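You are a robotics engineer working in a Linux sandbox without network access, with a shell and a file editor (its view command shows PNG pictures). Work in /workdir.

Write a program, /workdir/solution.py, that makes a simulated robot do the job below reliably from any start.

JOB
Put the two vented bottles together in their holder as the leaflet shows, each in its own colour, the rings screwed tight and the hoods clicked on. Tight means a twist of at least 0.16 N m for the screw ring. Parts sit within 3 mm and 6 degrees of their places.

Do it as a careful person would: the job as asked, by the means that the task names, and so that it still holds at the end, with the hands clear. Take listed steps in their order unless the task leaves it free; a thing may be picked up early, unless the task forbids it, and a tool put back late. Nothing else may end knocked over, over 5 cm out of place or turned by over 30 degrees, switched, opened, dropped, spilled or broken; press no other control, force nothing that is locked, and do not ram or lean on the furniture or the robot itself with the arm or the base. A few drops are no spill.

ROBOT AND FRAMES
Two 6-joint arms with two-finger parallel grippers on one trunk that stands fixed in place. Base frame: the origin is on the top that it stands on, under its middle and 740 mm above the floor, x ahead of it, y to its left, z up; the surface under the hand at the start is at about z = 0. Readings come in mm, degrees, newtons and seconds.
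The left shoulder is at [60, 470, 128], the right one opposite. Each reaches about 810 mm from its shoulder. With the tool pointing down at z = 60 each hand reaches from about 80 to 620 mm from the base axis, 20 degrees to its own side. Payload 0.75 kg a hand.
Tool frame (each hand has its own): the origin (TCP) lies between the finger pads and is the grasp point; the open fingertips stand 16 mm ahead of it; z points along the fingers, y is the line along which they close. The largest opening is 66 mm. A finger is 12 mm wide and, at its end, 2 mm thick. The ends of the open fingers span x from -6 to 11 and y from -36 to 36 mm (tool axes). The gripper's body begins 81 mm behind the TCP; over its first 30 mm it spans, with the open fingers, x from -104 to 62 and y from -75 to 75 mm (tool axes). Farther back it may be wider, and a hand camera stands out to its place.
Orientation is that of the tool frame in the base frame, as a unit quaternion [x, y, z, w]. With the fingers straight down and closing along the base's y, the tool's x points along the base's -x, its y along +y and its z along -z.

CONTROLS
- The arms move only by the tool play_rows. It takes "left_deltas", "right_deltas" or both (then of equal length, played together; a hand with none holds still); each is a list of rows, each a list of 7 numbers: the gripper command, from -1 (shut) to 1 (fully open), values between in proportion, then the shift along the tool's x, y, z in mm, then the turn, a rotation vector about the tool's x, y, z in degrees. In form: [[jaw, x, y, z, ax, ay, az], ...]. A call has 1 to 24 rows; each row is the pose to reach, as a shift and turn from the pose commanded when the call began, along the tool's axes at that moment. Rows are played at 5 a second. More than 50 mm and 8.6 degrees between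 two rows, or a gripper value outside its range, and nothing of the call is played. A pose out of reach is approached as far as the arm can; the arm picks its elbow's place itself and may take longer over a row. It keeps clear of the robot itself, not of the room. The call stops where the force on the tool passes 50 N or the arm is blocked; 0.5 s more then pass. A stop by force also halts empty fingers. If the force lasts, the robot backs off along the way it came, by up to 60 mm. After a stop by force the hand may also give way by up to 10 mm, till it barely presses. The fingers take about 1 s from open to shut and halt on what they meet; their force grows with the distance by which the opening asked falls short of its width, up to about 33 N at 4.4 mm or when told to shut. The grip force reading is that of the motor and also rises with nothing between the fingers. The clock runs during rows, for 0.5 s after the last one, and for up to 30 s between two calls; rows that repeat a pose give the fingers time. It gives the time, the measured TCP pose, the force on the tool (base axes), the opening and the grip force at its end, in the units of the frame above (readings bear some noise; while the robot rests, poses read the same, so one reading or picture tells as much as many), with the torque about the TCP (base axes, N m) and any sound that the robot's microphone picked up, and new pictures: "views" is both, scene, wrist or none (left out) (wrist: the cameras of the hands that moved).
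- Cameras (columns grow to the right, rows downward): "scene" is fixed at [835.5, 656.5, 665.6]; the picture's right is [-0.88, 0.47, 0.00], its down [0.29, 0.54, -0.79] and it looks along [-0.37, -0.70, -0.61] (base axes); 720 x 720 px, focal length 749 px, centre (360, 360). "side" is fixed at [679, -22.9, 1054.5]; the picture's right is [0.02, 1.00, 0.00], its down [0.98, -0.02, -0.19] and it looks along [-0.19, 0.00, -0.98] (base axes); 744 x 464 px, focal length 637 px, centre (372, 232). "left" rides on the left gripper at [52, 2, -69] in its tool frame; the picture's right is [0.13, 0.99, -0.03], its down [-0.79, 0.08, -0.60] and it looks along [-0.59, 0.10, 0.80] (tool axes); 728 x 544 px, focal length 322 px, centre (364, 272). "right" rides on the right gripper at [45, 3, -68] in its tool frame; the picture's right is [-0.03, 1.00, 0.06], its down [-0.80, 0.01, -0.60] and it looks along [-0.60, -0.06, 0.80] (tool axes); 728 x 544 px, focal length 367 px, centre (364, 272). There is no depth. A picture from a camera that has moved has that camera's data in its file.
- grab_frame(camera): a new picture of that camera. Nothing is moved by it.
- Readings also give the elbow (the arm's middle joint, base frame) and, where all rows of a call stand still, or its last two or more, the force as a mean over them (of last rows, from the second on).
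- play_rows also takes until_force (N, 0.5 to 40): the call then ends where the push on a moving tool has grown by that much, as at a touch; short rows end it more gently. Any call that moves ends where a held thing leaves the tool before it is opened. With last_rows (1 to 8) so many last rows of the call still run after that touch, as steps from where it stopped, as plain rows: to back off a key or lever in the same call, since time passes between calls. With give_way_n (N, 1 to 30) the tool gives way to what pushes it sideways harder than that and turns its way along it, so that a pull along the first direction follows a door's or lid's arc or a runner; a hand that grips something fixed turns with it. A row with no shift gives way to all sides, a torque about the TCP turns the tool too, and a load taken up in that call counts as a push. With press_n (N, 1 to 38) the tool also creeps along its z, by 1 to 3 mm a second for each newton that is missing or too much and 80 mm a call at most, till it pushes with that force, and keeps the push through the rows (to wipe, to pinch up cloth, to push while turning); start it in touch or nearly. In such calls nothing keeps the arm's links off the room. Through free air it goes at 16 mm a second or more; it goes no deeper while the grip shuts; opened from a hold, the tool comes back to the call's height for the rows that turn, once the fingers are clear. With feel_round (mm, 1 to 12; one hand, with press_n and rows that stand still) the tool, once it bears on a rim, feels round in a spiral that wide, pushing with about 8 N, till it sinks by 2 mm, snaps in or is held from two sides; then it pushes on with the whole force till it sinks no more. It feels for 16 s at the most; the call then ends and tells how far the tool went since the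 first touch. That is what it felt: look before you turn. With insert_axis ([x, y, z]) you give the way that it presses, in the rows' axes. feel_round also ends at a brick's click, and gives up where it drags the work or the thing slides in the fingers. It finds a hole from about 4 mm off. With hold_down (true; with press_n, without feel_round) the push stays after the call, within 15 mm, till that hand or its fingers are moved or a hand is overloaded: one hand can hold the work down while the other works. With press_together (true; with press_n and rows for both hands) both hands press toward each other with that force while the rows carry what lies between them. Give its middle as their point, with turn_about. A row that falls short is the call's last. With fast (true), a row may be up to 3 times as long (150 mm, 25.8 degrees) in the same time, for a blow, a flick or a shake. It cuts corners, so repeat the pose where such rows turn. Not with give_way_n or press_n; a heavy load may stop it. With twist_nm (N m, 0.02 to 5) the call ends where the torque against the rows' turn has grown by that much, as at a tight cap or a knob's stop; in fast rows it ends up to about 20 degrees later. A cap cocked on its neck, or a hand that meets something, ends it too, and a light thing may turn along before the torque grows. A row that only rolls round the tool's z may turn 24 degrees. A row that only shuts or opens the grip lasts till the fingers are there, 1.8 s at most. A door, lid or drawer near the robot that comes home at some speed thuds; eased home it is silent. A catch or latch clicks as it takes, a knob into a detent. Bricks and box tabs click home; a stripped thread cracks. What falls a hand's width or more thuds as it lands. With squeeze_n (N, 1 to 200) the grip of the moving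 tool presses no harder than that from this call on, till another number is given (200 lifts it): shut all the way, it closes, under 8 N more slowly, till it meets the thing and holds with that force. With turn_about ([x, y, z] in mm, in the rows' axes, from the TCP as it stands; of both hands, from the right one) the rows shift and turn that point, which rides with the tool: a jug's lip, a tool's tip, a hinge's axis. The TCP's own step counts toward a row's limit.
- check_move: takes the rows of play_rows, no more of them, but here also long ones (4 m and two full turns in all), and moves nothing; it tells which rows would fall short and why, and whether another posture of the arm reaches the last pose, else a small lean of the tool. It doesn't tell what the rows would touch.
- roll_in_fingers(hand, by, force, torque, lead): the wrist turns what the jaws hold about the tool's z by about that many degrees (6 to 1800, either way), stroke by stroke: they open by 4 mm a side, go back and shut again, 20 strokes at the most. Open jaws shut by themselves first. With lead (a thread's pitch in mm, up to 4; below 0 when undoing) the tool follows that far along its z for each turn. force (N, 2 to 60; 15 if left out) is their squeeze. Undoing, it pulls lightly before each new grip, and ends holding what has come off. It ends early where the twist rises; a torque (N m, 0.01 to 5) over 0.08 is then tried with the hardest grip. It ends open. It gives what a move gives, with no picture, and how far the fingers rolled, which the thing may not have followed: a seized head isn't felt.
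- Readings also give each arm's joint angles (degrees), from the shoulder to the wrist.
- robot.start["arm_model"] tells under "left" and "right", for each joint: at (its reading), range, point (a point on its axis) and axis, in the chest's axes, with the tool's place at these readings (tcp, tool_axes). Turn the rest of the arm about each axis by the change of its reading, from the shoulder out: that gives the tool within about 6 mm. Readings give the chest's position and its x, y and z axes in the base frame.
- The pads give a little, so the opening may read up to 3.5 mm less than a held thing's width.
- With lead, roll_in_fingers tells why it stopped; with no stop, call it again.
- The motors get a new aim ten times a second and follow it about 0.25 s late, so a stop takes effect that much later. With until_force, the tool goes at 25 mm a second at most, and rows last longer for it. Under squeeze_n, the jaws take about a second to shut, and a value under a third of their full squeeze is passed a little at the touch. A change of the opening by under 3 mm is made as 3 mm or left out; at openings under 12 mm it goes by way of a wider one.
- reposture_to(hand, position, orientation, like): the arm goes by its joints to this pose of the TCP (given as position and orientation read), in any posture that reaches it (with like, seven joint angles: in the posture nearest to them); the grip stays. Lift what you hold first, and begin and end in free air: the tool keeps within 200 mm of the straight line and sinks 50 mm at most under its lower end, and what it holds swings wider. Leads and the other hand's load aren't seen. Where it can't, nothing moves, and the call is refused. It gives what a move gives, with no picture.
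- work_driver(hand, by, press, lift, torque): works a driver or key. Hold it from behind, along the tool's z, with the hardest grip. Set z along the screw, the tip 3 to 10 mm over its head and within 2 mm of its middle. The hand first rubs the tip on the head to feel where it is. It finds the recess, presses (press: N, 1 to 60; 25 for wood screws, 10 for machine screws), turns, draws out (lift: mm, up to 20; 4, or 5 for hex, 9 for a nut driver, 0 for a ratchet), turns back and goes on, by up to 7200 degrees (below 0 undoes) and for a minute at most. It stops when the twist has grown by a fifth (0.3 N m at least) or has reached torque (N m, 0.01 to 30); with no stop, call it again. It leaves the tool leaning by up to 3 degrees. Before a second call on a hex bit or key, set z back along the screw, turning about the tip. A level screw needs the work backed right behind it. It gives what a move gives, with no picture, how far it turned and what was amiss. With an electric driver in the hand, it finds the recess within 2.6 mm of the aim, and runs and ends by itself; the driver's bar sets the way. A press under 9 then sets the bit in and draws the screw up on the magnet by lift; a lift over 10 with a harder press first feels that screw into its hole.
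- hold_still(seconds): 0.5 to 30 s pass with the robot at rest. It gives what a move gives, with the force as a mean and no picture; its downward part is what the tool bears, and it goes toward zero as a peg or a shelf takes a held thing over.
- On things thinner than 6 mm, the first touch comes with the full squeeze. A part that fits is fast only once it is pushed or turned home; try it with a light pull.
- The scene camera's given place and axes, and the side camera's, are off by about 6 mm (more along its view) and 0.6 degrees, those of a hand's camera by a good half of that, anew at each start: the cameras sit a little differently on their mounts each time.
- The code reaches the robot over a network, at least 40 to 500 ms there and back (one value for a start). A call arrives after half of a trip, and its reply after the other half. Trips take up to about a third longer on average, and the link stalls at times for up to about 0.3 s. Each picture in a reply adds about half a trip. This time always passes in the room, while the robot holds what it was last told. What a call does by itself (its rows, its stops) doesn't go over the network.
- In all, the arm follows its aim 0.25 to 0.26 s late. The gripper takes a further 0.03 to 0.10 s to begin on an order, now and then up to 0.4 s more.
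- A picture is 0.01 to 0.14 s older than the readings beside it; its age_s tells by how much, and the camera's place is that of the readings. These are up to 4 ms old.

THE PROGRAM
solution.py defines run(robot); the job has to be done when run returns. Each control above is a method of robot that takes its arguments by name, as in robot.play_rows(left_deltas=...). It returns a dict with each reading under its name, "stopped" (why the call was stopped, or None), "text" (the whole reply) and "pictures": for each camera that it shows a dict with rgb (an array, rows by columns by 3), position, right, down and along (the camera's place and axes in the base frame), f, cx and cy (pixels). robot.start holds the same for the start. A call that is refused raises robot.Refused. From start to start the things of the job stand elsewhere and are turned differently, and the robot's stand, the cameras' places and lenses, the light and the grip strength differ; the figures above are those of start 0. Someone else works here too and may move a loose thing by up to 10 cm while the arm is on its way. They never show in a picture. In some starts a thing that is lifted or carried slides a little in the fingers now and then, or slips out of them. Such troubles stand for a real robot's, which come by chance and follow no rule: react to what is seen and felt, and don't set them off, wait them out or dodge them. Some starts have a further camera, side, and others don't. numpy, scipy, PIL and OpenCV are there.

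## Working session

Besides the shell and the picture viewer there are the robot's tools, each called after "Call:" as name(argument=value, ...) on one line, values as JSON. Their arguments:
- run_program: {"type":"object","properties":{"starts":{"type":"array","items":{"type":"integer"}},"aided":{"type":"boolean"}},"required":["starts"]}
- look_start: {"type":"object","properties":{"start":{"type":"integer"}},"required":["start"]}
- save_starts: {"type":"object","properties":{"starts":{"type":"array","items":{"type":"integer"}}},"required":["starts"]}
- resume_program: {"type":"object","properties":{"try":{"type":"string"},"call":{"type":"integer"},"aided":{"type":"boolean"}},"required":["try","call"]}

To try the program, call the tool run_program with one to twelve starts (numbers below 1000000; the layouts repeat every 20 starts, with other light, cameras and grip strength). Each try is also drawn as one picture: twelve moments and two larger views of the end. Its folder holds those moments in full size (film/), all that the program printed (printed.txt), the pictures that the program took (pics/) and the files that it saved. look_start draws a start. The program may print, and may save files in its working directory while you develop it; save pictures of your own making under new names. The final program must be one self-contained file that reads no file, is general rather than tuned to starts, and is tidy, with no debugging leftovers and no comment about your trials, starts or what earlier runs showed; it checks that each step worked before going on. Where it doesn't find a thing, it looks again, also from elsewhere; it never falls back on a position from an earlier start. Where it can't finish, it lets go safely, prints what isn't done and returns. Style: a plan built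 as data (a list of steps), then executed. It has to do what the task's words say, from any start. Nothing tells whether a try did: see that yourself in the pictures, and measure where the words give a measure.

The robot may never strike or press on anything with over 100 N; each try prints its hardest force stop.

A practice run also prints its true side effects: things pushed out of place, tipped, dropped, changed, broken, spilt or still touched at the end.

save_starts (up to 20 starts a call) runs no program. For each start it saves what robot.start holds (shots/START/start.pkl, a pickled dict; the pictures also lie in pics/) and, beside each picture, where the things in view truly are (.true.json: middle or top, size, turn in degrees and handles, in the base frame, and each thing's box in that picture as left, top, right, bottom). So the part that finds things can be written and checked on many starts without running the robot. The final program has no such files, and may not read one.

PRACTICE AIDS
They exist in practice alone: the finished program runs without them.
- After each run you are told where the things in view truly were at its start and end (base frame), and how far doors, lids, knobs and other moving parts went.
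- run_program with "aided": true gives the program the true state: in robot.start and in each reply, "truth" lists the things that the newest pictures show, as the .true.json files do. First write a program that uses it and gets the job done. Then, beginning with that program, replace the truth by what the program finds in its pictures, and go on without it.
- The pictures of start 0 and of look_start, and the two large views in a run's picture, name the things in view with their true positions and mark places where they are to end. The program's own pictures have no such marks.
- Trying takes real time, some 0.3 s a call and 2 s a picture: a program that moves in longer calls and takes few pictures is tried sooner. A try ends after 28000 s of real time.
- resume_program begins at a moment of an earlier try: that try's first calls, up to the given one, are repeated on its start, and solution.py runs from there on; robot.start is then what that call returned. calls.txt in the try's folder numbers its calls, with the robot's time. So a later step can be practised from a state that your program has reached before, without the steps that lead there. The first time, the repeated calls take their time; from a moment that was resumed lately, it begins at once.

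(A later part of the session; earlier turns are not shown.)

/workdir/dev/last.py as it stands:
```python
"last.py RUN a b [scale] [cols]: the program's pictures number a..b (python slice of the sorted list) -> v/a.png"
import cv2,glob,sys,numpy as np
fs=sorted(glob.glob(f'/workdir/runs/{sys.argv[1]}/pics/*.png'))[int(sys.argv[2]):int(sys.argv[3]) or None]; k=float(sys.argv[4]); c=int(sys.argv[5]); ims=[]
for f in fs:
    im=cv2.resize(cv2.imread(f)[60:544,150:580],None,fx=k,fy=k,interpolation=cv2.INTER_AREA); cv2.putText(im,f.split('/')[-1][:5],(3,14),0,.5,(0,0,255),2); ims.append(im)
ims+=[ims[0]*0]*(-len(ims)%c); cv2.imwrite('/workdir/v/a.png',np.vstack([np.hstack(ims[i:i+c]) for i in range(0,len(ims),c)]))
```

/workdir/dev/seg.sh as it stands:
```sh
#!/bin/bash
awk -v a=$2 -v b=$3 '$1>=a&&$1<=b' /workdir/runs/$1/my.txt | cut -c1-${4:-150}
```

```bash
cd /workdir && cat /tmp/bash_jobs.1000/a44ee154b9ba/stdout; cat dev/rep.py; python3 dev/rep.py 031_start94 495 507 l ring bottle; cat src/40_arm.py
```

```text
02560 25s h 1.00/0.97/0.44@0|FALSE h 0.87/0.59/0.13@0|FALSE h 0.68/0.55/0.10@0|FALSE h 0.66/0.72/0.08@0 -> t0.83(5) t0.72(9) h0.96(6) l0.88(4)
02561 35s FALSE h 0.67/0.54/0.06@1|FALSE h 0.63/0.51/0.11@1|FALSE h 0.59/0.62/0.12@3|FALSE t 0.52/0.53/0.04@6|FALSE h 0.52/0.42/0.00@6|h 0.99/0.86/0.33@7|FALSE h 0.75/0.47/0.04@7 -> t0.77(8) t0.77(14)
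02562 30s FALSE h 0.57/0.53/0.06@2|h 0.95/0.79/0.12@7|FALSE h 0.56/0.48/0.05@7|FALSE l 0.50/1.95/0.00@all -> t0.70(5) t0.82(8) h0.84(5) l0.66(4)
02563 26s FALSE h 0.71/0.48/0.04@1|h 0.98/1.00/0.30@2|h 0.64/1.00/0.06@2|FALSE t 0.56/0.81/0.12@7 -> t0.82(4) t0.81(7) h0.92(5) l0.82(6)
02564 32s h 0.74/0.46/0.34@0|FALSE h 0.63/0.75/0.14@0|h 0.84/0.50/0.04@1|h 0.99/1.00/0.34@2|FALSE h 0.55/0.43/0.04@2|FALSE l 0.64/2.13/0.00@all -> t0.85(1) t0.81(6) h0.96(3) l0.90(3)
02565 24s FALSE h 0.74/0.47/0.07@0|h 0.98/0.58/0.22@1|h 0.98/0.58/0.23@1 -> t0.85(6) t0.86(7) h0.97(6) l0.80(7)
02566 26s h 0.56/0.40/0.06@0|h 0.56/0.40/0.07@0|h 0.56/0.40/0.06@0|h 0.74/0.46/0.05@1|h 1.00/1.00/0.34@2|h 0.64/1.00/0.09@2 -> t0.85(7) t0.82(15) h0.95(10) l0.78(6)
02567 25s FALSE h 0.56/0.82/0.09@0|h 0.98/1.00/0.39@2|h 0.72/1.00/0.21@2 -> t0.85(6) t0.78(6) h0.95(6) l0.81(7)
02568 36s FALSE h 0.59/0.87/0.12@0|FALSE h 0.53/0.86/0.03@0|FALSE h 0.50/1.00/0.09@1|FALSE h 0.64/0.64/0.18@2|FALSE h 0.57/0.81/0.09@4|FALSE h 0.56/0.78/0.12@4|FALSE h 0.51/0.39/0.00@7|h 1.00/0.76/0.3
02569 25s h 0.99/0.58/0.22@0|FALSE h 0.90/0.56/0.10@0|FALSE h 0.58/0.50/0.06@0|FALSE t 0.57/0.62/0.01@7 -> t0.79(2) t0.82(5) h0.96(3) l0.86(1)
02670 26s FALSE t 0.54/0.81/0.07@0|h 0.98/1.00/0.39@2|FALSE h 0.54/0.72/0.05@2|FALSE t 0.53/0.71/0.01@7 -> t0.74(6) t0.78(6) h0.95(6) l0.69(6)
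02671 27s h 1.00/0.82/0.28@0|FALSE h 0.83/0.50/0.09@0|FALSE h 0.68/0.56/0.10@0 -> t0.82(4) t0.84(4) h0.93(0) l0.78(2)
02672 25s FALSE h 0.80/0.56/0.05@0|h 0.87/0.51/0.12@1|FALSE h 0.54/0.67/0.06@1|h 0.99/1.00/0.35@2|FALSE h 0.69/0.50/0.07@2 -> t0.77(2) t0.76(2) h0.93(1) l0.74(1)
02673 26s FALSE h 0.78/0.67/0.14@0|h 0.59/0.41/0.04@1|h 0.99/1.00/0.43@2 -> t0.84(3) t0.78(4) h0.92(4) l0.84(2)
02674 25s h 0.96/0.60/0.16@1|h 0.95/0.60/0.15@1|FALSE t 0.51/0.81/0.01@7 -> t0.67(3) t0.70(9) h0.87(6) l0.80(4)
02675 27s FALSE h 0.71/0.72/0.05@0|h 0.99/1.00/0.37@2|h 0.70/1.00/0.13@2 -> t0.85(2) t0.85(3) h0.94(4) l0.87(2)
02676 22s h 0.95/0.78/0.42@0|FALSE h 0.67/0.51/0.06@0|FALSE l 0.51/2.34/0.00@all -> t0.83(9) t0.87(2) h0.92(5) l0.82(5)
02677 29s FALSE h 0.73/0.69/0.11@0|FALSE h 0.64/0.59/0.08@0|h 0.88/0.57/0.03@1 -> t0.73(7) t0.71(4) h0.90(6) l0.87(5)
02678 24s FALSE h 0.70/0.51/0.03@0|h 1.00/0.58/0.32@0|FALSE t 0.57/0.80/0.02@7 -> t0.74(8) t0.76(3) h0.96(5) l0.92(5)
02679 24s h 0.99/1.00/0.36@2|h 0.64/1.00/0.07@2 -> t0.57(6) t0.66(7) h0.87(6) l0.79(3)
02728 26s h 0.98/0.63/0.04@0|FALSE h 0.88/0.57/0.09@0|h 0.98/0.63/0.04@0 -> t0.79(10) t0.79(6) h0.97(9) l0.67(6)
02761 41s FALSE h 0.63/0.51/0.10@1|FALSE h 0.52/0.80/0.08@1|h 0.56/0.42/0.10@6|FALSE t 0.54/0.53/0.15@7|FALSE h 0.52/0.43/0.00@7|h 0.99/0.86/0.34@8|FALSE h 0.76/0.47/0.03@8 -> t0.72(10) t0.72(13) h0.9
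02762 31s FALSE h 0.58/0.54/0.05@2|h 0.95/0.77/0.14@8|FALSE h 0.55/0.48/0.05@8|h 0.79/0.69/0.00@8 -> t0.68(7) t0.77(7) h0.85(4) l0.79(7)
02765 27s FALSE h 0.75/0.47/0.08@0|h 0.98/0.57/0.19@1|h 0.97/0.57/0.18@1 -> t0.84(6) t0.87(7) h0.97(6) l0.78(7)
02767 27s h 0.98/1.00/0.39@2|h 0.68/1.00/0.16@2 -> t0.85(6) t0.77(5) h0.95(6) l0.81(6)
02768 31s FALSE h 0.66/0.70/0.16@2|h 1.00/0.78/0.35@8 -> t0.83(5) t0.82(4) h0.92(5) l0.86(4)
02770 28s FALSE t 0.55/0.81/0.06@0|h 0.98/1.00/0.40@2|FALSE h 0.54/0.72/0.05@2|FALSE t 0.56/0.71/0.01@8 -> t0.71(4) t0.77(7) h0.95(6) l0.70(6)
02779 27s h 0.99/1.00/0.36@2|h 0.65/1.00/0.08@2 -> t0.56(6) t0.63(5) h0.88(5) l0.82(4)
03190 29s FALSE h 0.53/0.41/0.00@1|FALSE h 0.59/0.46/0.01@1|h 0.99/1.00/0.29@2|FALSE h 0.64/0.48/0.12@2 -> t0.58(4) t0.70(3) h0.89(4) l0.77(4)
03191 33s h 0.99/1.00/0.40@2|FALSE h 0.70/0.51/0.06@2 -> t0.71(4) t0.75(2) h0.92(2) l0.84(2)
03192 54s FALSE h 0.55/0.89/0.06@0|h 0.85/1.00/0.33@2|FALSE h 0.59/0.54/0.06@2|h 0.89/1.00/0.36@3 -> t0.71(3) t0.69(1) h0.84(2) l0.85(1)
03193 29s FALSE h 0.77/0.55/0.04@0|FALSE h 0.65/0.58/0.04@1|h 0.91/1.00/0.25@2|FALSE h 0.59/0.43/0.00@2|FALSE h 0.60/0.45/0.02@2 -> t0.83(3) t0.63(4) h0.98(5) l0.89(4)
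03194 26s h 0.96/0.62/0.20@1 -> t0.66(4) t0.76(8) h0.92(6) l0.83(4)
03195 27s FALSE h 0.63/0.42/0.00@0|FALSE h 0.86/0.53/0.02@1|h 0.97/1.00/0.37@2|h 0.62/1.00/0.05@2|FALSE t 0.54/0.60/0.00@8 -> t0.78(2) t0.75(5) h0.93(4) l0.80(3)
03196 29s h 0.95/1.00/0.37@2 -> t0.74(5) t0.84(2) h0.98(3) l0.92(3)
03197 26s FALSE h 0.83/0.55/0.13@0|h 0.90/0.59/0.35@0 -> t0.70(7) t0.77(5) h0.95(7) l0.82(5)
03198 27s h 0.81/0.52/0.16@0|FALSE h 0.67/0.47/0.01@0|FALSE h 0.53/0.42/0.09@0|h 0.56/0.56/0.10@0|h 0.89/0.54/0.03@1|FALSE h 0.69/0.55/0.05@1 -> t0.85(7) t0.73(5) h0.94(7) l0.87(6)
03199 59s FALSE h 0.94/0.53/0.08@0|FALSE t 0.60/0.73/0.03@9|FALSE t 0.53/0.54/0.17@14|FALSE t 0.65/0.57/0.00@15 -> t0.87(29) MISSING MISSING l0.62(28)
"rep.py RUN a b side shapes.. : readings and truth per call"
import pickle,sys,numpy as np
run,a,b,s=sys.argv[1],int(sys.argv[2]),int(sys.argv[3]),{'l':'left','r':'right'}[sys.argv[4]]
I=lambda v:','.join('%.0f'%x for x in v)
for n,name,r,T in pickle.load(open(f'/workdir/runs/{run}/replies.pkl','rb')):
    if a<=n<=b and name!='grab_frame':
        p=r[s+'_position']; near=[min((t for t in T if t[0]==k),key=lambda t:np.linalg.norm(np.subtract(t[1],p)[:2]),default=None) for k in sys.argv[5:]]
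        print(n,'t%.1f'%r['t'],I(p),'F',I(r[s+'_wrist_force']),'w',r[s+'_width'],*['%s %s t%d'%(t[0][:3],I(t[1]),t[2]) for t in near if t])
495 t896.0 431,69,107 F 1,-1,26 w 51.2 rin 429,70,107 t1 bot 429,69,55 t1
496 t897.9 431,69,100 F 4,-3,37 w 50.4 rin 429,70,106 t0 bot 429,70,54 t0
497 t899.0 430,68,100 F 7,-7,41 w 50.2 rin 429,70,106 t0 bot 429,69,54 t0
498 t900.1 430,68,100 F 2,-2,36 w 50.2 rin 429,70,106 t0 bot 429,69,54 t0
499 t901.1 430,68,100 F 2,-1,35 w 50.2 rin 429,70,106 t0 bot 429,70,54 t0
500 t902.6 430,68,106 F -7,8,-1 w 50.2 rin 429,70,112 t0 bot 429,69,60 t1
501 t903.8 430,67,107 F -2,2,0 w 66.0 rin 433,76,114 t4 bot 432,73,62 t4
502 t905.2 431,65,108 F 2,-2,0 w 66.0 rin 434,73,114 t3 bot 432,72,62 t3
504 t906.9 430,67,108 F -5,5,-4 w 66.0 rin 433,75,114 t3 bot 432,72,62 t3
505 t909.6 429,68,174 F 4,-5,0 w 66.0 rin 375,-6,32 t100 bot 377,45,41 t100
# ---------------------------------------------------------------- arms

DOWN = spin(Y, 180)
ROLL = np.eye(6)[5]


def pointing(position, toward, lean=0.0, roll=0.0):
    """A tool pose with the fingers leaning from straight down toward a heading."""
    return shift(position) @ spin(Z, toward) @ spin(Y, -lean) @ DOWN @ spin(Z, roll)


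def smooth(path):
    """Whether no joint leaps between the postures of a path."""
    return abs(np.diff(path, axis=0)).max() < 25


def camera_pose(picture):
    return squared_up([picture["right"], picture["down"], picture["along"]], picture["position"])


class Arm:
    """One arm. It speaks of true poses, and makes up for its joints' offsets, sag and friction."""

    # Spread of the lasting errors: joint offsets, the pose of the foot, the pose of the camera.
    SPREAD = (1.2, 1, 1, 3, 2.5, 3, 4, 4, 4, 0.3, 0.3, 0.3, 4, 4, 4, 0.3, 0.3, 0.3)
    WOBBLE = (0.03, 0.05, 0.06, 0.1, 0.1, 0.1)  # what the joint offsets change by with posture
    SLOP = np.array([0.06, 0.2, 0.3, 0.1, 0.15, 0.2])  # how far off its goal a moved joint comes to rest
    STIFFNESS = np.radians([43, 265, 227, 78, 37, 10.4])  # N m for each degree

    def __init__(self, robot, side, belief):
        self.robot, self.side, self.belief = robot, side, belief
        self.sign = 1 if side == "left" else -1
        self.chain = Chain(robot.start["arm_model"][side], np.array(robot.start["chest position"]))
        self.low = np.maximum(self.chain.low + 4, [-150, -150, 13, -170, 10, -180])
        self.high = np.minimum(self.chain.high - 4, [150, 25, 155, 170, 125, 180])
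        self.block = belief.add(self.SPREAD)
        self.wobbles = itertools.cycle([belief.add(self.WOBBLE) for _ in range(10)])
        self.wobble = next(self.wobbles)
        self.trim, self.white = np.zeros((2, 6)), np.ones(3, np.float32)
        self.opening, self.grasped, self.held, self.heard = OPEN, 0, None, ""
        self.note(robot.start)
        self.mount = inv(self.chain.tool(self.angles)) @ camera_pose(robot.start["pictures"][side])
        self.aim, self.aim_known = self.angles - self.band(self.angles).mean(0), False

    def note(self, reply):
        self.reply = reply
        self.heard += str(reply.get("heard", ""))
        read = pose(Rotation.from_quat(self.reading("orientation")).as_matrix(), self.reading("position"))
        told, solved = self.chain.from_reading(self.reading("joint angles")), self.chain.solve(read)
        self.angles = solved if abs(solved - told).max() < 1.5 else told

    def reading(self, name):
        return self.reply[f"{self.side}_{name}"]

    def photograph(self):
        picture = self.robot.grab_frame(camera=self.side)["pictures"][self.side]
        self.angles = self.chain.solve(camera_pose(picture) @ inv(self.mount))
        self.wobble = next(self.wobbles)
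        self.belief.restart(self.wobble, self.WOBBLE)
        return picture

    @property
    def offsets(self):
        return self.belief.value[self.block[:6]] + self.belief.value[self.wobble]

    @property
    def foot(self):
        shoulder = shift(self.chain.shoulder)
        return nudged(shoulder, self.belief.value[self.block[6:12]]) @ inv(shoulder)

    def tool_at(self, angles):
        return self.foot @ self.chain.tool(angles + self.offsets)

    @property
    def pose(self):
        return self.tool_at(self.angles)

    @property
    def camera(self):
        return self.pose @ nudged(self.mount, self.belief.value[self.block[12:]])

    def twists(self):
        """How each unknown moves the tool."""
        twists, foot = np.zeros((6, len(self.belief.value))), self.foot
        axes, pivots = self.chain.joints(self.angles + self.offsets)
        twists[:, self.block[:6]] = twists[:, self.wobble] = hinges(axes @ foot[:3, :3].T, apply(foot, pivots))
        twists[:, self.block[6:12]] = nudge_twists(np.eye(4), apply(foot, self.chain.shoulder))
        return twists

    def camera_twists(self):
        twists = self.twists()
        twists[:, self.block[12:]] = nudge_twists(self.pose, self.camera[:3, 3])
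        return twists

    def angles_for(self, tool):
        return self.chain.solve(inv(self.foot) @ tool) - self.offsets

    def nearest(self, tool):
        """The posture that comes nearest to a tool pose."""
        return np.clip(self.angles_for(tool), self.chain.low + 5, self.chain.high - 5)

    def rise(self, angles, height):
        """A path straight up from a posture, as nearly as the arm can."""
        return np.r_[[angles], self.nearest(shift(Z * height * eased(height / 30)) @ self.tool_at(angles))]

    def body(self, angles, opening):
        """Centres and radii of balls that cover the fingers, the hand and the links."""
        cuts = np.array([TIP, 11, 5, -2, -10, -20, -30, -42, -50, -58, -70, -81])
        fingers = np.reshape([finger_cuts(opening, sign, cuts) for sign in (-1, 1)], (-1, 3))
        frames = [self.foot @ frame for frame in self.chain.frames(angles + self.offsets)]
        centres = [apply(frames[5] @ Chain.TOOL, np.r_[fingers, PALM[:, :3]]),
                   apply(frames[2], FOREARM[:, :3]), apply(frames[1], UPPER_ARM[:, :3])]
        return np.concatenate(centres, -2), np.r_[np.zeros(len(fingers)), PALM[:, 3], FOREARM[:, 3], UPPER_ARM[:, 3]]

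    def band(self, angles):
        """Where the joints come to rest against their aim, after rising (row 0) or falling (row 1)."""
        upper, fore = np.cos(np.radians([angles[1], angles[1] + angles[2]]))
        load = upper + fore
        return self.trim + [[-0.3, 0.54 * load - 0.4, 0.3 * fore, -0.2, -0.1, -0.2],
                            [0.3, 1.3 * load - 0.15, 1.15 * fore, 0.2, 0.3, 0.2]]

    def jump(self, angles):
        """Lets the robot find its own way to a posture, which also tells what the motors aim at."""
        aim = angles - self.band(angles).mean(0)
        target = self.chain.tool(aim)
        self.note(self.robot.reposture_to(
            hand=self.side, position=target[:3, 3].tolist(), like=self.chain.to_reading(aim),
            orientation=Rotation.from_matrix(target[:3, :3]).as_quat().tolist()))
        self.aim, self.aim_known = aim, True
        self.check()

    def play(self, aims, **options):
        """Plays one row for each set of joint aims."""
        for chunk in np.array_split(aims, -(-len(aims) // 24)):
            steps = inv(self.chain.tool(self.aim)) @ self.chain.tool(chunk)
            rows = np.c_[np.full(len(chunk), 2 * self.opening / OPEN - 1), steps[:, :3, 3], rotvec(steps)]
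            self.note(self.robot.play_rows(**{f"{self.side}_deltas": rows.tolist()}, **options))
            self.aim = chunk[-1]
            self.check()

    def check(self):
        if self.reply["stopped"] or "out of reach" in self.reply["text"]:
            self.aim, self.aim_known = self.angles - self.band(self.angles).mean(0), False
            raise Trouble(f"the {self.side} arm stopped: {self.reply['stopped'] or 'out of reach'}")

    def follow(self, path, free=True):
        """Brings the joints along a path, aiming past each posture by what friction holds back.

        In free air, what is left over at the end teaches how much that is.
        """
        start = reached = self.angles
        way, aims = np.zeros(6, int), []
        for angles in path:
            moving = abs(angles - reached) > self.SLOP / 3
            way = np.where(moving, angles < reached, way)
            reached, band = np.where(moving, angles, reached), self.band(angles)
            aims.append(reached - np.where(reached != start, band[way, range(6)], band.mean(0)))
        self.play(aims + aims[-1:])
        if free:
            strayed = (reached == start) & (abs(self.angles - start) > 0.25)
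            way = np.where(strayed, self.angles < start, way)
            miss = np.clip(self.angles - self.aim - band[way, range(6)], -0.6, 0.6) * (strayed | (reached != start))
            self.trim = np.clip(self.trim + miss * np.where(way == [[0], [1]], 0.4, 0.15), -1.5, 1.5)
            if norm(gap(self.pose, self.tool_at(path[-1]))[:3]) > 15 and norm(self.reading("wrist_force")) > 22:
                raise Trouble(f"the {self.side} arm is blocked")

    def route(self, start, goal):
        """A path that eases from one posture to another, at a pace that rows allow."""
        tools = self.chain.tool(np.linspace(start, goal, 21))
        steps = inv(tools[:-1]) @ tools[1:]
        rows = 20 * max(norm(steps[:, :3, 3], axis=1).max() / 32, norm(rotvec(steps), axis=1).max() / 6.5)
        return start + (goal - start) * eased(rows)

    def move(self, target, pace=20.0, free=True):
        """Goes straight to a pose, by at most so many mm a row."""
        way = gap(self.pose, target)
        path = self.nearest(nudged(self.pose, way * eased(max(norm(way[:3]) / pace, norm(way[3:]) / 5))))
        if norm(gap(self.tool_at(path[-1]), target)) > 3 or not smooth([self.angles, *path]):
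            raise Trouble(f"the {self.side} arm does not reach")
        self.follow(path, free)

    def inch(self, target, point, free=True):
        """Goes a short way toward a pose, by only those joints that get a point there most surely.

        Tells whether moving was worth it at all.
        """
        weights, choices = (1, 1, 0.4, 0.5, 0.5, 0.2), grid(*[(0, 1)] * 6)
        axes, pivots = self.chain.joints(self.angles)
        levers = apply(self.chain.tool(self.angles), point) - pivots
        effects = np.c_[np.radians(np.cross(axes, levers)), axes] * weights
        miss = gap(self.pose @ shift(point), target @ shift(point))
        steps = (miss * weights) @ np.linalg.pinv(effects * choices[..., None])
        cost = (np.square(steps @ effects - miss * weights).sum(1) + 0.03 * np.square(steps).sum(1)
                + choices @ np.square(self.SLOP * norm(effects, axis=1)) + 0.25 * choices.any(1))
        if cost.argmin():
            self.follow(self.angles + steps[cost.argmin()] * eased(norm(miss) / 6), free)
        return cost.argmin() > 0

    def settle(self, target, point):
        """Corrects the pose in free air until the readings agree with a target."""
        for _ in range(4):
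            if not self.inch(target, point):
                break

    def push(self, at, force):
        """Pushes down with a force, held up over a pose by what the tool bears on."""
        angles = self.angles_for(shift(Z * (self.pose[2, 3] - at[2, 3])) @ at)
        axes, pivots = self.chain.joints(angles)
        torques = (np.cross(self.chain.tool(angles)[:3, 3] - pivots, -Z * force) * axes).sum(1) / 1000
        aim = np.where(ROLL, self.angles, angles + torques / self.STIFFNESS) - self.band(angles).mean(0)
        self.play([*np.linspace(self.aim, aim, 5)[1:], aim])

    def relax(self):
        """Stops pushing against anything."""
        low, high = self.angles - self.band(self.angles)[::-1]
        if abs(self.aim - np.clip(self.aim, low, high)).max() > 0.5:
            self.play(self.route(self.aim, (low + high) / 2))

    def roll(self, degrees):
        """Turns the last joint alone. Tells the torque against turning onward that is read afterwards."""
        self.play(np.linspace(self.aim, self.aim + ROLL * degrees, int(abs(degrees) / 18) + 2)[1:])
        return -self.chain.tool(self.angles)[:3, 2] @ self.reading("ft_torque")

    def open(self, opening=OPEN):
        if opening != self.opening:
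            self.opening = opening
            self.play([self.aim])

    def shut(self, squeeze):
        self.opening = 0
        self.play([self.aim], squeeze_n=squeeze)
        self.grasped = self.reading("width")
        return self.grasped

    def lost_hold(self):
        self.play([self.aim] * 3)
        return self.reading("width") < 0.6 * self.grasped
```

```bash
cd /workdir && cat dev/cling.py; for r in 020 024 025 026 031; do python3 dev/cling.py $r | cut -c1-260; done
```

```text
"cling.py RUNNO..: each release of a part: how far it moved along the closing axis as the fingers opened"
import pickle,sys,glob,collections,numpy as np
from scipy.spatial.transform import Rotation as R
N=collections.Counter(); norm=np.linalg.norm
for d in sorted(sum((glob.glob(f'/workdir/runs/{k}_start*') for k in sys.argv[1:]),[])):
    try: P=[x for x in pickle.load(open(d+'/replies.pkl','rb')) if x[1]!='grab_frame']
    except Exception: continue
    for a,b,c in zip(P,P[1:],P[2:]):
        for s in('left','right'):
            if b[2][s+'_width']>a[2][s+'_width']+7 and a[2][s+'_grasp_force']>4:
                p=np.array(a[2][s+'_position']); M=R.from_quat(a[2][s+'_orientation']).as_matrix(); w=a[2][s+'_width']; f=a[2][s+'_grasp_force']
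                T=[t for t in a[3] if t[0] in (('vent',) if w<24 else ('teat',) if w<40 else ('ring','hood','bottle'))]
                if not T or w<10: continue
                t=min(T,key=lambda t:norm(t[1]-p-10*M[:,2])); near=lambda x:min((u for u in x[3] if u[0]==t[0]),key=lambda u:norm(np.subtract(u[1],t[1])),default=t)
                u,v=near(b),near(c); m=np.subtract(u[1],t[1]); key=t[0]+('T' if t[0]=='ring' and f>27 else ''); N[key]+=1
                if norm(m[:2])>2.5 or norm(np.subtract(v[1],t[1])[:2])>3.5: print(d[-11:],b[0],key,'grip %.0f'%f,'moved',(m@M).round(),'then',np.subtract(v[1],t[1]),'tilt',t[2],u[2],v[2],'lean %.0f'%np.degrees(np.arccos(-M[2,2])))
print(N)
020_start21 278 teat grip 9 moved [ 1. 14. -1.] then [-1.  0.  1.] tilt 0 7 0 lean 9
020_start26 311 ringT grip 32 moved [ 1. -8. -2.] then [-1. -1.  0.] tilt 1 4 0 lean 3
020_start27 409 ringT grip 33 moved [ 1. -8. -2.] then [1. 0. 0.] tilt 0 6 0 lean 0
020_start27 490 ringT grip 32 moved [ 1. -8. -1.] then [ 1. -3. -3.] tilt 1 6 0 lean 4
020_start28 469 ringT grip 32 moved [0. 3. 1.] then [ 2.  2. -1.] tilt 1 0 0 lean 4
020_start28 544 ringT grip 32 moved [-1. -8. -2.] then [-1.  0. -2.] tilt 1 5 0 lean 4
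020_start30 321 ringT grip 32 moved [ 1. -7. -1.] then [ 0.  0. -1.] tilt 1 4 0 lean 1
020_start30 349 ringT grip 33 moved [-1. -3.  1.] then [ 0. -3. -1.] tilt 2 0 0 lean 2
020_start30 492 hood grip 18 moved [-6.  1.  9.] then [ 5. -8. -5.] tilt 1 20 20 lean 31
020_start31 255 teat grip 9 moved [ 2. -2. -0.] then [-3.  0.  0.] tilt 1 0 0 lean 9
020_start31 315 ringT grip 32 moved [ 0. -3.  3.] then [-3.  0. -3.] tilt 1 0 0 lean 3
020_start31 420 bottle grip 17 moved [ 3. -0.  1.] then [-1. -3. -1.] tilt 4 0 0 lean 9
020_start32 132 bottle grip 17 moved [3. 1. 1.] then [-2. -2. -1.] tilt 2 0 0 lean 10
020_start33 241 teat grip 10 moved [ 0. 10. -1.] then [-1. -1.  1.] tilt 0 5 0 lean 4
020_start33 414 ringT grip 30 moved [-0. -7. -1.] then [-1. -1.  0.] tilt 0 4 0 lean 4
020_start33 617 hood grip 17 moved [ 3. -0. -0.] then [-2.  2.  0.] tilt 0 0 0 lean 9
Counter({'ringT': 53, 'bottle': 30, 'ring': 19, 'vent': 18, 'teat': 18, 'hood': 18})
024_start42 89 bottle grip 18 moved [ 4. -1.  1.] then [-2.  3. -2.] tilt 3 0 0 lean 19
024_start42 109 bottle grip 18 moved [  9.  90. 144.] then [ -72.   73. -136.] tilt 6 0 0 lean 24
024_start43 183 vent grip 16 moved [-38. 107.  74.] then [ -14.   21. -133.] tilt 45 76 76 lean 46
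024_start44 530 ringT grip 33 moved [-1. -9. -3.] then [-2. -1.  0.] tilt 1 5 0 lean 1
024_start45 76 bottle grip 18 moved [-42.  16. 144.] then [  32.   55. -137.] tilt 0 90 90 lean 8
024_start45 103 bottle grip 18 moved [-0.  9. 46.] then [  0.  38. -27.] tilt 57 106 106 lean 54
024_start45 332 teat grip 7 moved [-24. -20. 128.] then [  18. -102. -127.] tilt 0 101 114 lean 9
024_start52 167 vent grip 12 moved [  1.  12. 153.] then [   6.    5. -155.] tilt 1 72 76 lean 12
024_start52 283 teat grip 10 moved [ 3. -1. -0.] then [-1. -3.  0.] tilt 1 0 0 lean 10
024_start54 260 teat grip 8 moved [ -1. -11.  -2.] then [-1.  0.  1.] tilt 0 6 0 lean 10
024_start54 369 ringT grip 33 moved [-2. -2.  1.] then [-2. -2. -1.] tilt 1 0 0 lean 1
024_start54 420 ring grip 22 moved [83. -8. 69.] then [ -37.  -15. -101.] tilt 14 0 0 lean 30
024_start56 181 vent grip 15 moved [-76. -87. 139.] then [  -3. -137. -118.] tilt 0 0 0 lean 12
024_start56 362 ring grip 24 moved [ 3. -1. -0.] then [-2.  2. -1.] tilt 1 0 0 lean 31
024_start56 389 ringT grip 31 moved [ 0. -7. -1.] then [ 0.  0. -1.] tilt 2 3 0 lean 4
024_start56 403 ringT grip 32 moved [-1. -3.  1.] then [-3. -1. -1.] tilt 2 0 0 lean 3
024_start56 466 ring grip 23 moved [ 3. -1. -1.] then [ 0. -3. -1.] tilt 1 0 0 lean 28
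024_start56 497 ringT grip 32 moved [2. 2. 0.] then [ 2. -2.  0.] tilt 2 0 0 lean 4
024_start58 292 ring grip 23 moved [ 2. -1. -1.] then [-2.  2.  0.] tilt 1 0 0 lean 31
024_start58 333 ringT grip 33 moved [ 1. -6. -1.] then [ 0. -2. -1.] tilt 1 3 0 lean 3
024_start58 482 hood grip 13 moved [34. -7. 38.] then [-10.  12. -49.] tilt 4 0 0 lean 26
024_start58 556 hood grip 14 moved [128.  -9.  22.] then [-35. -97. -79.] tilt 1 0 0 lean 28
024_start58 593 hood grip 14 moved [5. 2. 8.] then [ 2.  9. -3.] tilt 154 180 180 lean 38
024_start58 620 hood grip 13 moved [-19.   4.  25.] then [ 8. 35. -6.] tilt 92 162 180 lean 47
024_start58 640 hood grip 13 moved [-20.  -0.  29.] then [-1. 35. -5.] tilt 92 180 180 lean 48
024_start58 661 hood grip 13 moved [-20.  -1.  29.] then [-8. 33. -6.] tilt 94 174 180 lean 47
024_start58 682 hood grip 13 moved [-23.   3.  33.] then [-5. 42. -7.] tilt 92 169 180 lean 48
024_start58 706 hood grip 13 moved [-29. -16.  36.] then [-14.  36.  -6.] tilt 94 132 180 lean 48
024_start59 142 bottle grip 17 moved [-3.  0.  1.] then [ 2. -3. -1.] tilt 4 0 0 lean 8
024_start59 157 vent grip 15 moved [ -3.  -1. 116.] then [   5.  -22. -141.] tilt 0 2 84 lean 1
Counter({'bottle': 30, 'ringT': 30, 'teat': 21, 'vent': 17, 'hood': 17, 'ring': 13})
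025_start60 123 bottle grip 18 moved [ 3. -1.  1.] then [-2.  2. -1.] tilt 2 0 0 lean 4
025_start60 305 ringT grip 34 moved [-2. -2.  2.] then [-2. -2. -2.] tilt 2 0 0 lean 3
025_start61 158 bottle grip 18 moved [4. 0. 4.] then [-2.  4. -4.] tilt 6 0 0 lean 7
025_start61 421 ring grip 24 moved [ 2. -1. -1.] then [ 0. -3.  0.] tilt 1 0 0 lean 29
025_start62 403 ring grip 22 moved [ 8.  5. -7.] then [-15. -10.  -5.] tilt 1 9 5 lean 30
025_start62 468 ringT grip 32 moved [-0.  9. -2.] then [ 1. -2. -1.] tilt 1 5 0 lean 3
025_start62 478 ringT grip 32 moved [2. 3. 1.] then [ 1. -3. -1.] tilt 2 0 0 lean 3
025_start65 141 bottle grip 18 moved [4. 0. 0.] then [-2.  3. -1.] tilt 4 0 0 lean 9
025_start65 453 ring grip 22 moved [ 3. -1. -0.] then [ 0. -3. -1.] tilt 1 0 0 lean 27
025_start65 774 hood grip 16 moved [ 5. -2.  5.] then [ 17. -87. -40.] tilt 69 73 90 lean 59
025_start65 806 hood grip 16 moved [ 0.  3. -1.] then [0. 3. 1.] tilt 92 90 90 lean 20
025_start65 845 hood grip 13 moved [ 2. -2. -3.] then [-2.  3. -2.] tilt 1 0 0 lean 92
025_start66 257 teat grip 9 moved [  0. -12.  -2.] then [ 0.  1. -1.] tilt 2 6 0 lean 6
025_start66 294 ring grip 24 moved [ 18.   1. -10.] then [-8. 19.  1.] tilt 3 29 29 lean 27
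025_start66 473 ringT grip 30 moved [2. 3. 1.] then [ 1. -3. -1.] tilt 2 0 0 lean 1
025_start66 672 hood grip 13 moved [ 4. -5.  0.] then [-6.  0. -2.] tilt 3 0 0 lean 26
025_start67 94 bottle grip 18 moved [ 4. -0.  1.] then [-2. -3. -2.] tilt 5 1 0 lean 20
025_start67 334 ringT grip 32 moved [ 1. -7. -2.] then [ 0.  0. -1.] tilt 1 4 0 lean 1
025_start67 349 ringT grip 33 moved [ 0. -3.  0.] then [ 0. -3.  0.] tilt 2 0 0 lean 1
025_start67 406 ring grip 23 moved [ 2. -1. -2.] then [-2. -2.  0.] tilt 1 0 0 lean 40
025_start69 287 ring grip 24 moved [ 4. -1. -2.] then [-3.  3.  0.] tilt 1 0 0 lean 27
025_start69 316 ringT grip 32 moved [-2. -3.  2.] then [-3. -2. -2.] tilt 3 0 0 lean 1
025_start69 426 ringT grip 31 moved [ 1. -6. -2.] then [-2.  1. -2.] tilt 2 3 0 lean 3
025_start69 439 ringT grip 32 moved [-1. -6. -1.] then [-2.  1.  0.] tilt 1 3 0 lean 3
Counter({'ringT': 57, 'bottle': 32, 'ring': 30, 'hood': 24, 'teat': 21, 'vent': 19})
026_start70 449 ringT grip 32 moved [ 1. -6. -3.] then [-1.  0.  0.] tilt 1 5 0 lean 0
026_start71 254 teat grip 9 moved [ 0. 12. -2.] then [ 0. -1.  1.] tilt 0 7 0 lean 9
026_start72 315 ringT grip 33 moved [-1. -3.  1.] then [-3. -1. -1.] tilt 2 0 0 lean 5
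026_start73 366 ringT grip 33 moved [ 0. -6. -3.] then [-3.  0. -1.] tilt 1 2 0 lean 4
026_start73 462 ringT grip 33 moved [-2. -3.  1.] then [-1.  3. -1.] tilt 2 0 0 lean 2
026_start74 222 teat grip 8 moved [-3. -1.  4.] then [ 3.  2. -3.] tilt 4 0 0 lean 10
026_start74 290 ring grip 22 moved [ 4.  2. -1.] then [-1.  4. -1.] tilt 2 0 0 lean 28
026_start74 334 ringT grip 32 moved [-3. -3.  1.] then [-3. -3. -1.] tilt 2 0 0 lean 1
026_start74 392 ring grip 22 moved [ 3.  0. -1.] then [-2. -2. -1.] tilt 2 0 0 lean 30
026_start75 367 ringT grip 29 moved [  1. -10.  -3.] then [0. 1. 0.] tilt 0 7 0 lean 1
026_start75 477 ringT grip 33 moved [-0. -5. -1.] then [ 1. -2.  0.] tilt 0 3 0 lean 2
026_start76 293 ring grip 22 moved [ 3.  0. -1.] then [-1.  3. -1.] tilt 1 0 0 lean 30
026_start77 347 ringT grip 29 moved [ 0. 11. -2.] then [ 1.  1. -1.] tilt 0 7 0 lean 5
026_start77 460 ringT grip 33 moved [ -0. -10.  -3.] then [ 0. -2.  0.] tilt 1 8 0 lean 3
026_start78 119 bottle grip 19 moved [ 3. -0.  1.] then [-2.  2. -1.] tilt 2 0 0 lean 1
026_start79 292 teat grip 9 moved [ 1.  8. -1.] then [ 1. -2.  0.] tilt 1 4 0 lean 3
026_start79 363 ring grip 22 moved [ 0. -3.  1.] then [-2. -2. -1.] tilt 2 0 0 lean 2
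026_start79 394 ringT grip 32 moved [ 0. -6. -1.] then [-3.  0.  0.] tilt 1 2 0 lean 1
026_start79 409 ringT grip 32 moved [-2. -3.  0.] then [ 0.  0. -1.] tilt 0 2 0 lean 2
026_start79 504 ringT grip 33 moved [-1. -3.  0.] then [0. 3. 0.] tilt 1 0 0 lean 4
026_start79 516 ringT grip 31 moved [-1. -6. -1.] then [-1.  2. -1.] tilt 1 2 0 lean 4
Counter({'ringT': 57, 'ring': 27, 'bottle': 23, 'teat': 22, 'vent': 19, 'hood': 18})
031_start90 460 ringT grip 32 moved [ 0.  7. -2.] then [ 2. -3.  0.] tilt 1 2 0 lean 2
031_start91 121 bottle grip 18 moved [4. 1. 1.] then [-2.  4. -1.] tilt 4 0 0 lean 2
031_start92 128 bottle grip 16 moved [ 4. -1.  1.] then [-3.  2. -2.] tilt 6 0 0 lean 8
031_start92 257 teat grip 9 moved [  3. -12.  -2.] then [1. 3. 0.] tilt 1 7 0 lean 8
031_start92 420 ringT grip 32 moved [3. 3. 1.] then [ 2. -3. -1.] tilt 2 0 0 lean 2
031_start93 211 vent grip 15 moved [ 2. -2. -2.] then [-2.  4. -1.] tilt 1 0 0 lean 80
031_start93 356 ringT grip 32 moved [-2. -2.  0.] then [-2. -2.  0.] tilt 2 0 0 lean 4
031_start94 118 bottle grip 20 moved [3. 0. 0.] then [-2. -2. -1.] tilt 2 0 0 lean 10
031_start94 148 bottle grip 18 moved [3. 1. 1.] then [-1.  3. -1.] tilt 2 0 0 lean 8
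031_start94 501 ringT grip 29 moved [ 0. -7. -2.] then [5. 3. 2.] tilt 0 4 3 lean 2
031_start95 276 teat grip 8 moved [ 3. -0. -0.] then [-2.  2.  0.] tilt 1 0 0 lean 9
031_start95 336 ringT grip 33 moved [-0.  9. -3.] then [9. 0. 2.] tilt 0 6 6 lean 1
031_start95 380 ringT grip 33 moved [-0.  9. -2.] then [ 1.  2. -1.] tilt 1 5 0 lean 2
031_start95 467 ringT grip 32 moved [ 0.  9. -2.] then [ 0. -2. -2.] tilt 1 4 0 lean 1
031_start96 222 teat grip 9 moved [ 2. 17. -5.] then [ 1. -3.  0.] tilt 0 20 0 lean 7
031_start97 328 ringT grip 33 moved [ 2. -8. -3.] then [ 0. -1.  0.] tilt 0 5 0 lean 5
031_start97 365 ringT grip 32 moved [ 1. -8. -3.] then [-6. -1.  2.] tilt 0 5 4 lean 5
031_start97 435 ringT grip 32 moved [ 0. -8. -2.] then [-1. -1.  0.] tilt 1 5 0 lean 2
031_start98 89 bottle grip 16 moved [ 3. -1.  2.] then [-1. -3. -2.] tilt 3 0 0 lean 3
Counter({'ringT': 51, 'ring': 26, 'bottle': 21, 'teat': 19, 'vent': 17, 'hood': 14})
```

```bash
cd /workdir && python3 dev/rep.py 031_start94 455 495 l ring bottle
```

```text
455 t832.9 431,65,124 F 8,-9,0 w 66.0 rin 430,68,113 t0 bot 430,68,55 t0
456 t834.1 430,66,124 F 3,-5,1 w 66.0 rin 430,68,113 t0 bot 430,68,55 t0
457 t836.0 430,67,124 F -2,3,-0 w 52.0 rin 429,68,113 t0 bot 430,69,55 t0
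458 t837.7 430,66,124 F -4,4,16 w 52.0 rin 430,68,113 t0 bot 430,68,55 t0
459 t842.0 431,67,120 F -4,4,14 w 51.7 rin 430,68,111 t0 bot 430,68,55 t0
460 t843.2 432,67,121 F -5,6,0 w 51.7 rin 431,68,111 t0 bot 431,69,55 t0
461 t844.4 432,67,121 F -2,3,-1 w 65.8 rin 430,68,111 t0 bot 430,68,55 t0
462 t845.8 433,66,118 F 8,-10,2 w 65.8 rin 430,68,111 t0 bot 430,68,55 t0
464 t847.5 431,66,121 F 9,-10,1 w 65.8 rin 430,68,111 t0 bot 430,68,55 t0
465 t851.9 431,66,125 F 2,-3,0 w 65.8 rin 430,68,111 t0 bot 430,68,55 t0
467 t853.8 430,66,119 F -0,1,2 w 65.8 rin 430,68,111 t0 bot 430,68,55 t0
468 t855.7 430,67,117 F -3,2,0 w 52.0 rin 430,68,111 t0 bot 430,68,55 t0
469 t857.4 430,67,117 F -3,3,16 w 52.0 rin 430,68,111 t0 bot 430,68,55 t0
470 t861.7 430,67,114 F 0,-0,15 w 51.7 rin 430,68,108 t0 bot 430,68,55 t0
471 t862.9 430,67,114 F -1,2,3 w 51.7 rin 430,68,108 t0 bot 430,68,55 t0
472 t864.1 430,67,114 F 2,-2,0 w 65.8 rin 430,68,108 t0 bot 430,68,55 t0
473 t865.4 430,66,112 F 3,-3,2 w 65.8 rin 430,68,108 t0 bot 430,68,55 t0
475 t867.4 431,67,115 F 6,-6,0 w 65.8 rin 430,68,108 t0 bot 430,68,55 t0
476 t868.5 431,67,116 F 1,-1,-3 w 65.8 rin 430,68,108 t0 bot 430,68,55 t0
477 t872.8 430,68,120 F 4,-3,0 w 65.8 rin 430,68,108 t0 bot 430,68,55 t0
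479 t874.5 431,66,114 F -1,1,1 w 65.8 rin 430,68,108 t0 bot 430,68,55 t0
480 t875.6 430,67,117 F 2,-2,-3 w 65.8 rin 430,68,108 t0 bot 430,68,55 t0
481 t877.3 430,66,118 F 8,-10,0 w 51.5 rin 430,68,108 t0 bot 430,68,55 t0
482 t879.1 430,66,118 F -2,3,14 w 51.5 rin 429,69,108 t0 bot 429,69,55 t0
483 t881.9 430,68,117 F -2,3,15 w 51.5 rin 430,68,107 t0 bot 430,68,55 t0
484 t883.6 430,68,117 F -3,4,15 w 51.5 rin 430,68,107 t0 bot 430,68,55 t0
485 t884.6 430,68,116 F 4,-2,19 w 51.5 rin 431,68,107 t0 bot 431,68,55 t0
486 t885.6 430,68,116 F -1,2,16 w 51.5 rin 430,68,107 t0 bot 430,68,55 t0
487 t886.7 430,68,116 F -2,1,17 w 51.5 rin 430,68,107 t0 bot 430,68,55 t0
488 t888.5 430,68,116 F -2,3,24 w 51.5 rin 430,68,107 t0 bot 430,68,55 t0
489 t889.4 430,68,116 F -4,4,24 w 51.5 rin 430,68,107 t0 bot 430,68,55 t0
490 t890.4 431,68,116 F 0,1,24 w 51.5 rin 430,68,107 t0 bot 430,68,55 t0
491 t891.4 431,68,116 F 1,-0,26 w 51.5 rin 429,68,107 t0 bot 429,68,55 t0
492 t893.1 431,68,112 F 2,-1,31 w 51.2 rin 429,68,107 t0 bot 429,68,55 t0
493 t894.1 431,68,110 F 2,-1,29 w 51.2 rin 429,69,107 t0 bot 429,68,55 t0
494 t895.0 431,69,108 F -2,4,25 w 51.2 rin 429,69,107 t0 bot 429,69,55 t0
495 t896.0 431,69,107 F 1,-1,26 w 51.2 rin 429,70,107 t1 bot 429,69,55 t1
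```

```bash
cd /workdir && python3 dev/rep.py 031_start95 334 348 r ring bottle; dev/seg.sh 031_start95 334 348 160; python3 dev/rep.py 031_start97 363 371 r ring bottle;  dev/seg.sh 031_start97 363 371 160; echo; python3 dev/rep.py 031_start97 326 330 r ring bottle;python3 dev/rep.py 031_start97 433 437 l ring bottle; python3 dev/rep.py 026_start77 345 349 r ring bottle;python3 dev/rep.py 026_start77 458 462 l ring bottle; python3 dev/last.py 031_start94 502 507 0.8 2
```

```text
334 t664.2 394,-58,112 F 4,4,16 w 47.7 rin 394,-61,102 t0 bot 393,-61,50 t0
335 t665.4 393,-58,116 F -6,-6,-0 w 47.7 rin 393,-61,106 t0 bot 393,-61,54 t0
336 t666.5 394,-58,117 F -6,-8,-3 w 65.8 rin 402,-61,109 t6 bot 397,-61,57 t6
337 t667.9 394,-57,116 F 3,3,1 w 65.8 rin 402,-61,108 t6 bot 397,-60,56 t6
339 t670.3 402,-59,117 F 5,8,-1 w 65.8 rin 411,-62,112 t11 bot 401,-61,61 t11
340 t671.5 403,-58,117 F 1,1,-1 w 65.8 rin 411,-62,112 t11 bot 401,-61,62 t11
341 t675.6 403,-58,119 F -3,-2,-1 w 65.8 rin 394,-61,102 t0 bot 394,-61,50 t0
343 t677.6 403,-58,118 F 2,2,-0 w 65.8 rin 394,-61,102 t0 bot 394,-61,50 t0
344 t680.0 403,-58,197 F 1,0,-4 w 65.8 rin 394,-61,102 t0 bot 394,-61,50 t0
345 t681.5 397,-60,180 F 7,10,2 w 65.8 rin 394,-61,102 t0 bot 394,-61,50 t0
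347 t683.8 395,-60,144 F -3,-4,-0 w 65.8 rin 394,-61,102 t0 bot 394,-61,50 t0
338   look r rin 0.9/0.81 [0.2,1.4,0.8 t5/6] bot 1.0/0.89 [1.9,-0.8,-4.0 t2/6] hol 0.3/0.02 [4.8,-1.8,3.1 t0/0]
340   settle 2 -9.0,0.7,-2.4 -> 0.2,0.2,-0.7,1.2,-0.8
342   look r rin 1.0/0.59 [1.7,1.6,4.9 t4/0] bot 1.0/0.86 [-0.3,1.6,1.9 t2/0] hol 0.5/0.98 [1.0,0.4,3.1 t0/0]
342 Trouble: the teal ring has moved
344 == screw the right ring tight t=680 wall=1285
346   look r rin 1.0/0.84 [0.7,1.2,4.1 t2/0] tea 0.7/0.84 [0.2,0.5,1.3 t0/0] bot 1.0/0.95 [0.5,0.2,1.8 t1/0]
348   look r rin 1.0/0.82 [0.9,1.4,3.5 t1/0] bot 1.0/0.40 [-0.3,1.9,1.6 t1/0] tea 0.2/0.90 [0.3,0.9,1.3 t0/0]
363 t663.1 378,-30,105 F 4,4,39 w 48.4 rin 376,-35,96 t0 bot 376,-35,48 t0
364 t664.7 378,-31,106 F -3,-4,0 w 48.4 rin 376,-35,97 t0 bot 376,-35,48 t0
365 t665.8 378,-31,106 F -2,-4,-2 w 66.0 rin 368,-37,100 t5 bot 373,-36,52 t5
366 t667.1 379,-30,106 F 3,4,0 w 66.0 rin 370,-36,99 t4 bot 373,-36,51 t4
368 t668.7 378,-32,106 F -2,-4,-2 w 66.0 rin 371,-38,98 t4 bot 374,-37,50 t4
369 t669.8 378,-32,106 F 0,-2,-1 w 66.0 rin 376,-36,97 t0 bot 376,-36,48 t0
370 t672.6 379,-29,171 F -6,-10,-3 w 66.0 rin 376,-36,97 t0 bot 376,-36,48 t0
367   look r rin 1.0/0.13 [6.4,2.6,0.2 t1/4] bot 1.0/0.25 [3.5,2.3,-0.4 t0/4] hol 0.2/0.81 [-1.1,1.4,4.2 t0/0]
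369   settle 2 0.8,2.0,0.0 -> 0.1,-0.0,0.3,-0.7,0.4
369   twist 8 7 4 5 9 7 [20:16] [20:17] [20:16] [20:18] 22 22 24 [31:26] 25 23 23 [41:39] 40 35 37

326 t609.8 378,-30,108 F 4,5,17 w 47.8 rin 376,-35,100 t0 bot 376,-35,48 t0
327 t611.0 379,-30,109 F -0,0,0 w 47.8 rin 377,-35,100 t0 bot 376,-35,48 t0
328 t612.1 379,-30,109 F -2,-2,-0 w 65.8 rin 369,-34,102 t5 bot 373,-35,51 t5
329 t613.4 380,-29,107 F 3,4,2 w 65.8 rin 377,-36,100 t0 bot 377,-36,48 t0
433 t772.4 376,73,111 F 1,-2,16 w 47.9 rin 375,74,100 t1 bot 375,74,48 t1
434 t773.5 376,73,112 F 4,-6,3 w 47.9 rin 375,74,100 t1 bot 375,74,48 t1
435 t774.6 376,73,112 F 4,-5,0 w 65.9 rin 377,82,102 t5 bot 376,77,51 t5
436 t776.0 375,74,107 F 1,-1,2 w 65.9 rin 374,73,100 t0 bot 374,73,48 t0
345 t715.6 371,-41,92 F 6,9,34 w 47.2 rin 368,-45,96 t1 bot 368,-45,48 t1
346 t717.1 370,-40,93 F -5,-6,-0 w 47.2 rin 368,-45,98 t0 bot 368,-45,49 t0
347 t718.6 372,-39,94 F 0,1,-0 w 66.0 rin 379,-47,101 t7 bot 373,-45,53 t7
348 t720.1 372,-38,91 F -0,0,2 w 66.0 rin 369,-44,97 t0 bot 369,-44,48 t0
458 t914.5 371,66,93 F 5,-7,37 w 46.6 rin 370,68,96 t1 bot 371,67,47 t1
459 t916.4 371,66,95 F 2,-2,0 w 46.6 rin 371,68,97 t1 bot 371,67,49 t1
460 t917.8 371,67,95 F -1,1,-1 w 65.6 rin 376,77,100 t8 bot 373,71,52 t8
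461 t919.4 370,67,91 F -0,-0,2 w 65.6 rin 371,66,97 t0 bot 371,66,48 t0Traceback (most recent call last):
  File "/workdir/dev/last.py", line 6, in <module>
    ims+=[ims[0]*0]*(-len(ims)%c); cv2.imwrite('/workdir/v/a.png',np.vstack([np.hstack(ims[i:i+c]) for i in range(0,len(ims),c)]))
          ~~~^^^
IndexError: list index out of range
```

View /workdir/runs/031_start94/dbg/look0503.jpg

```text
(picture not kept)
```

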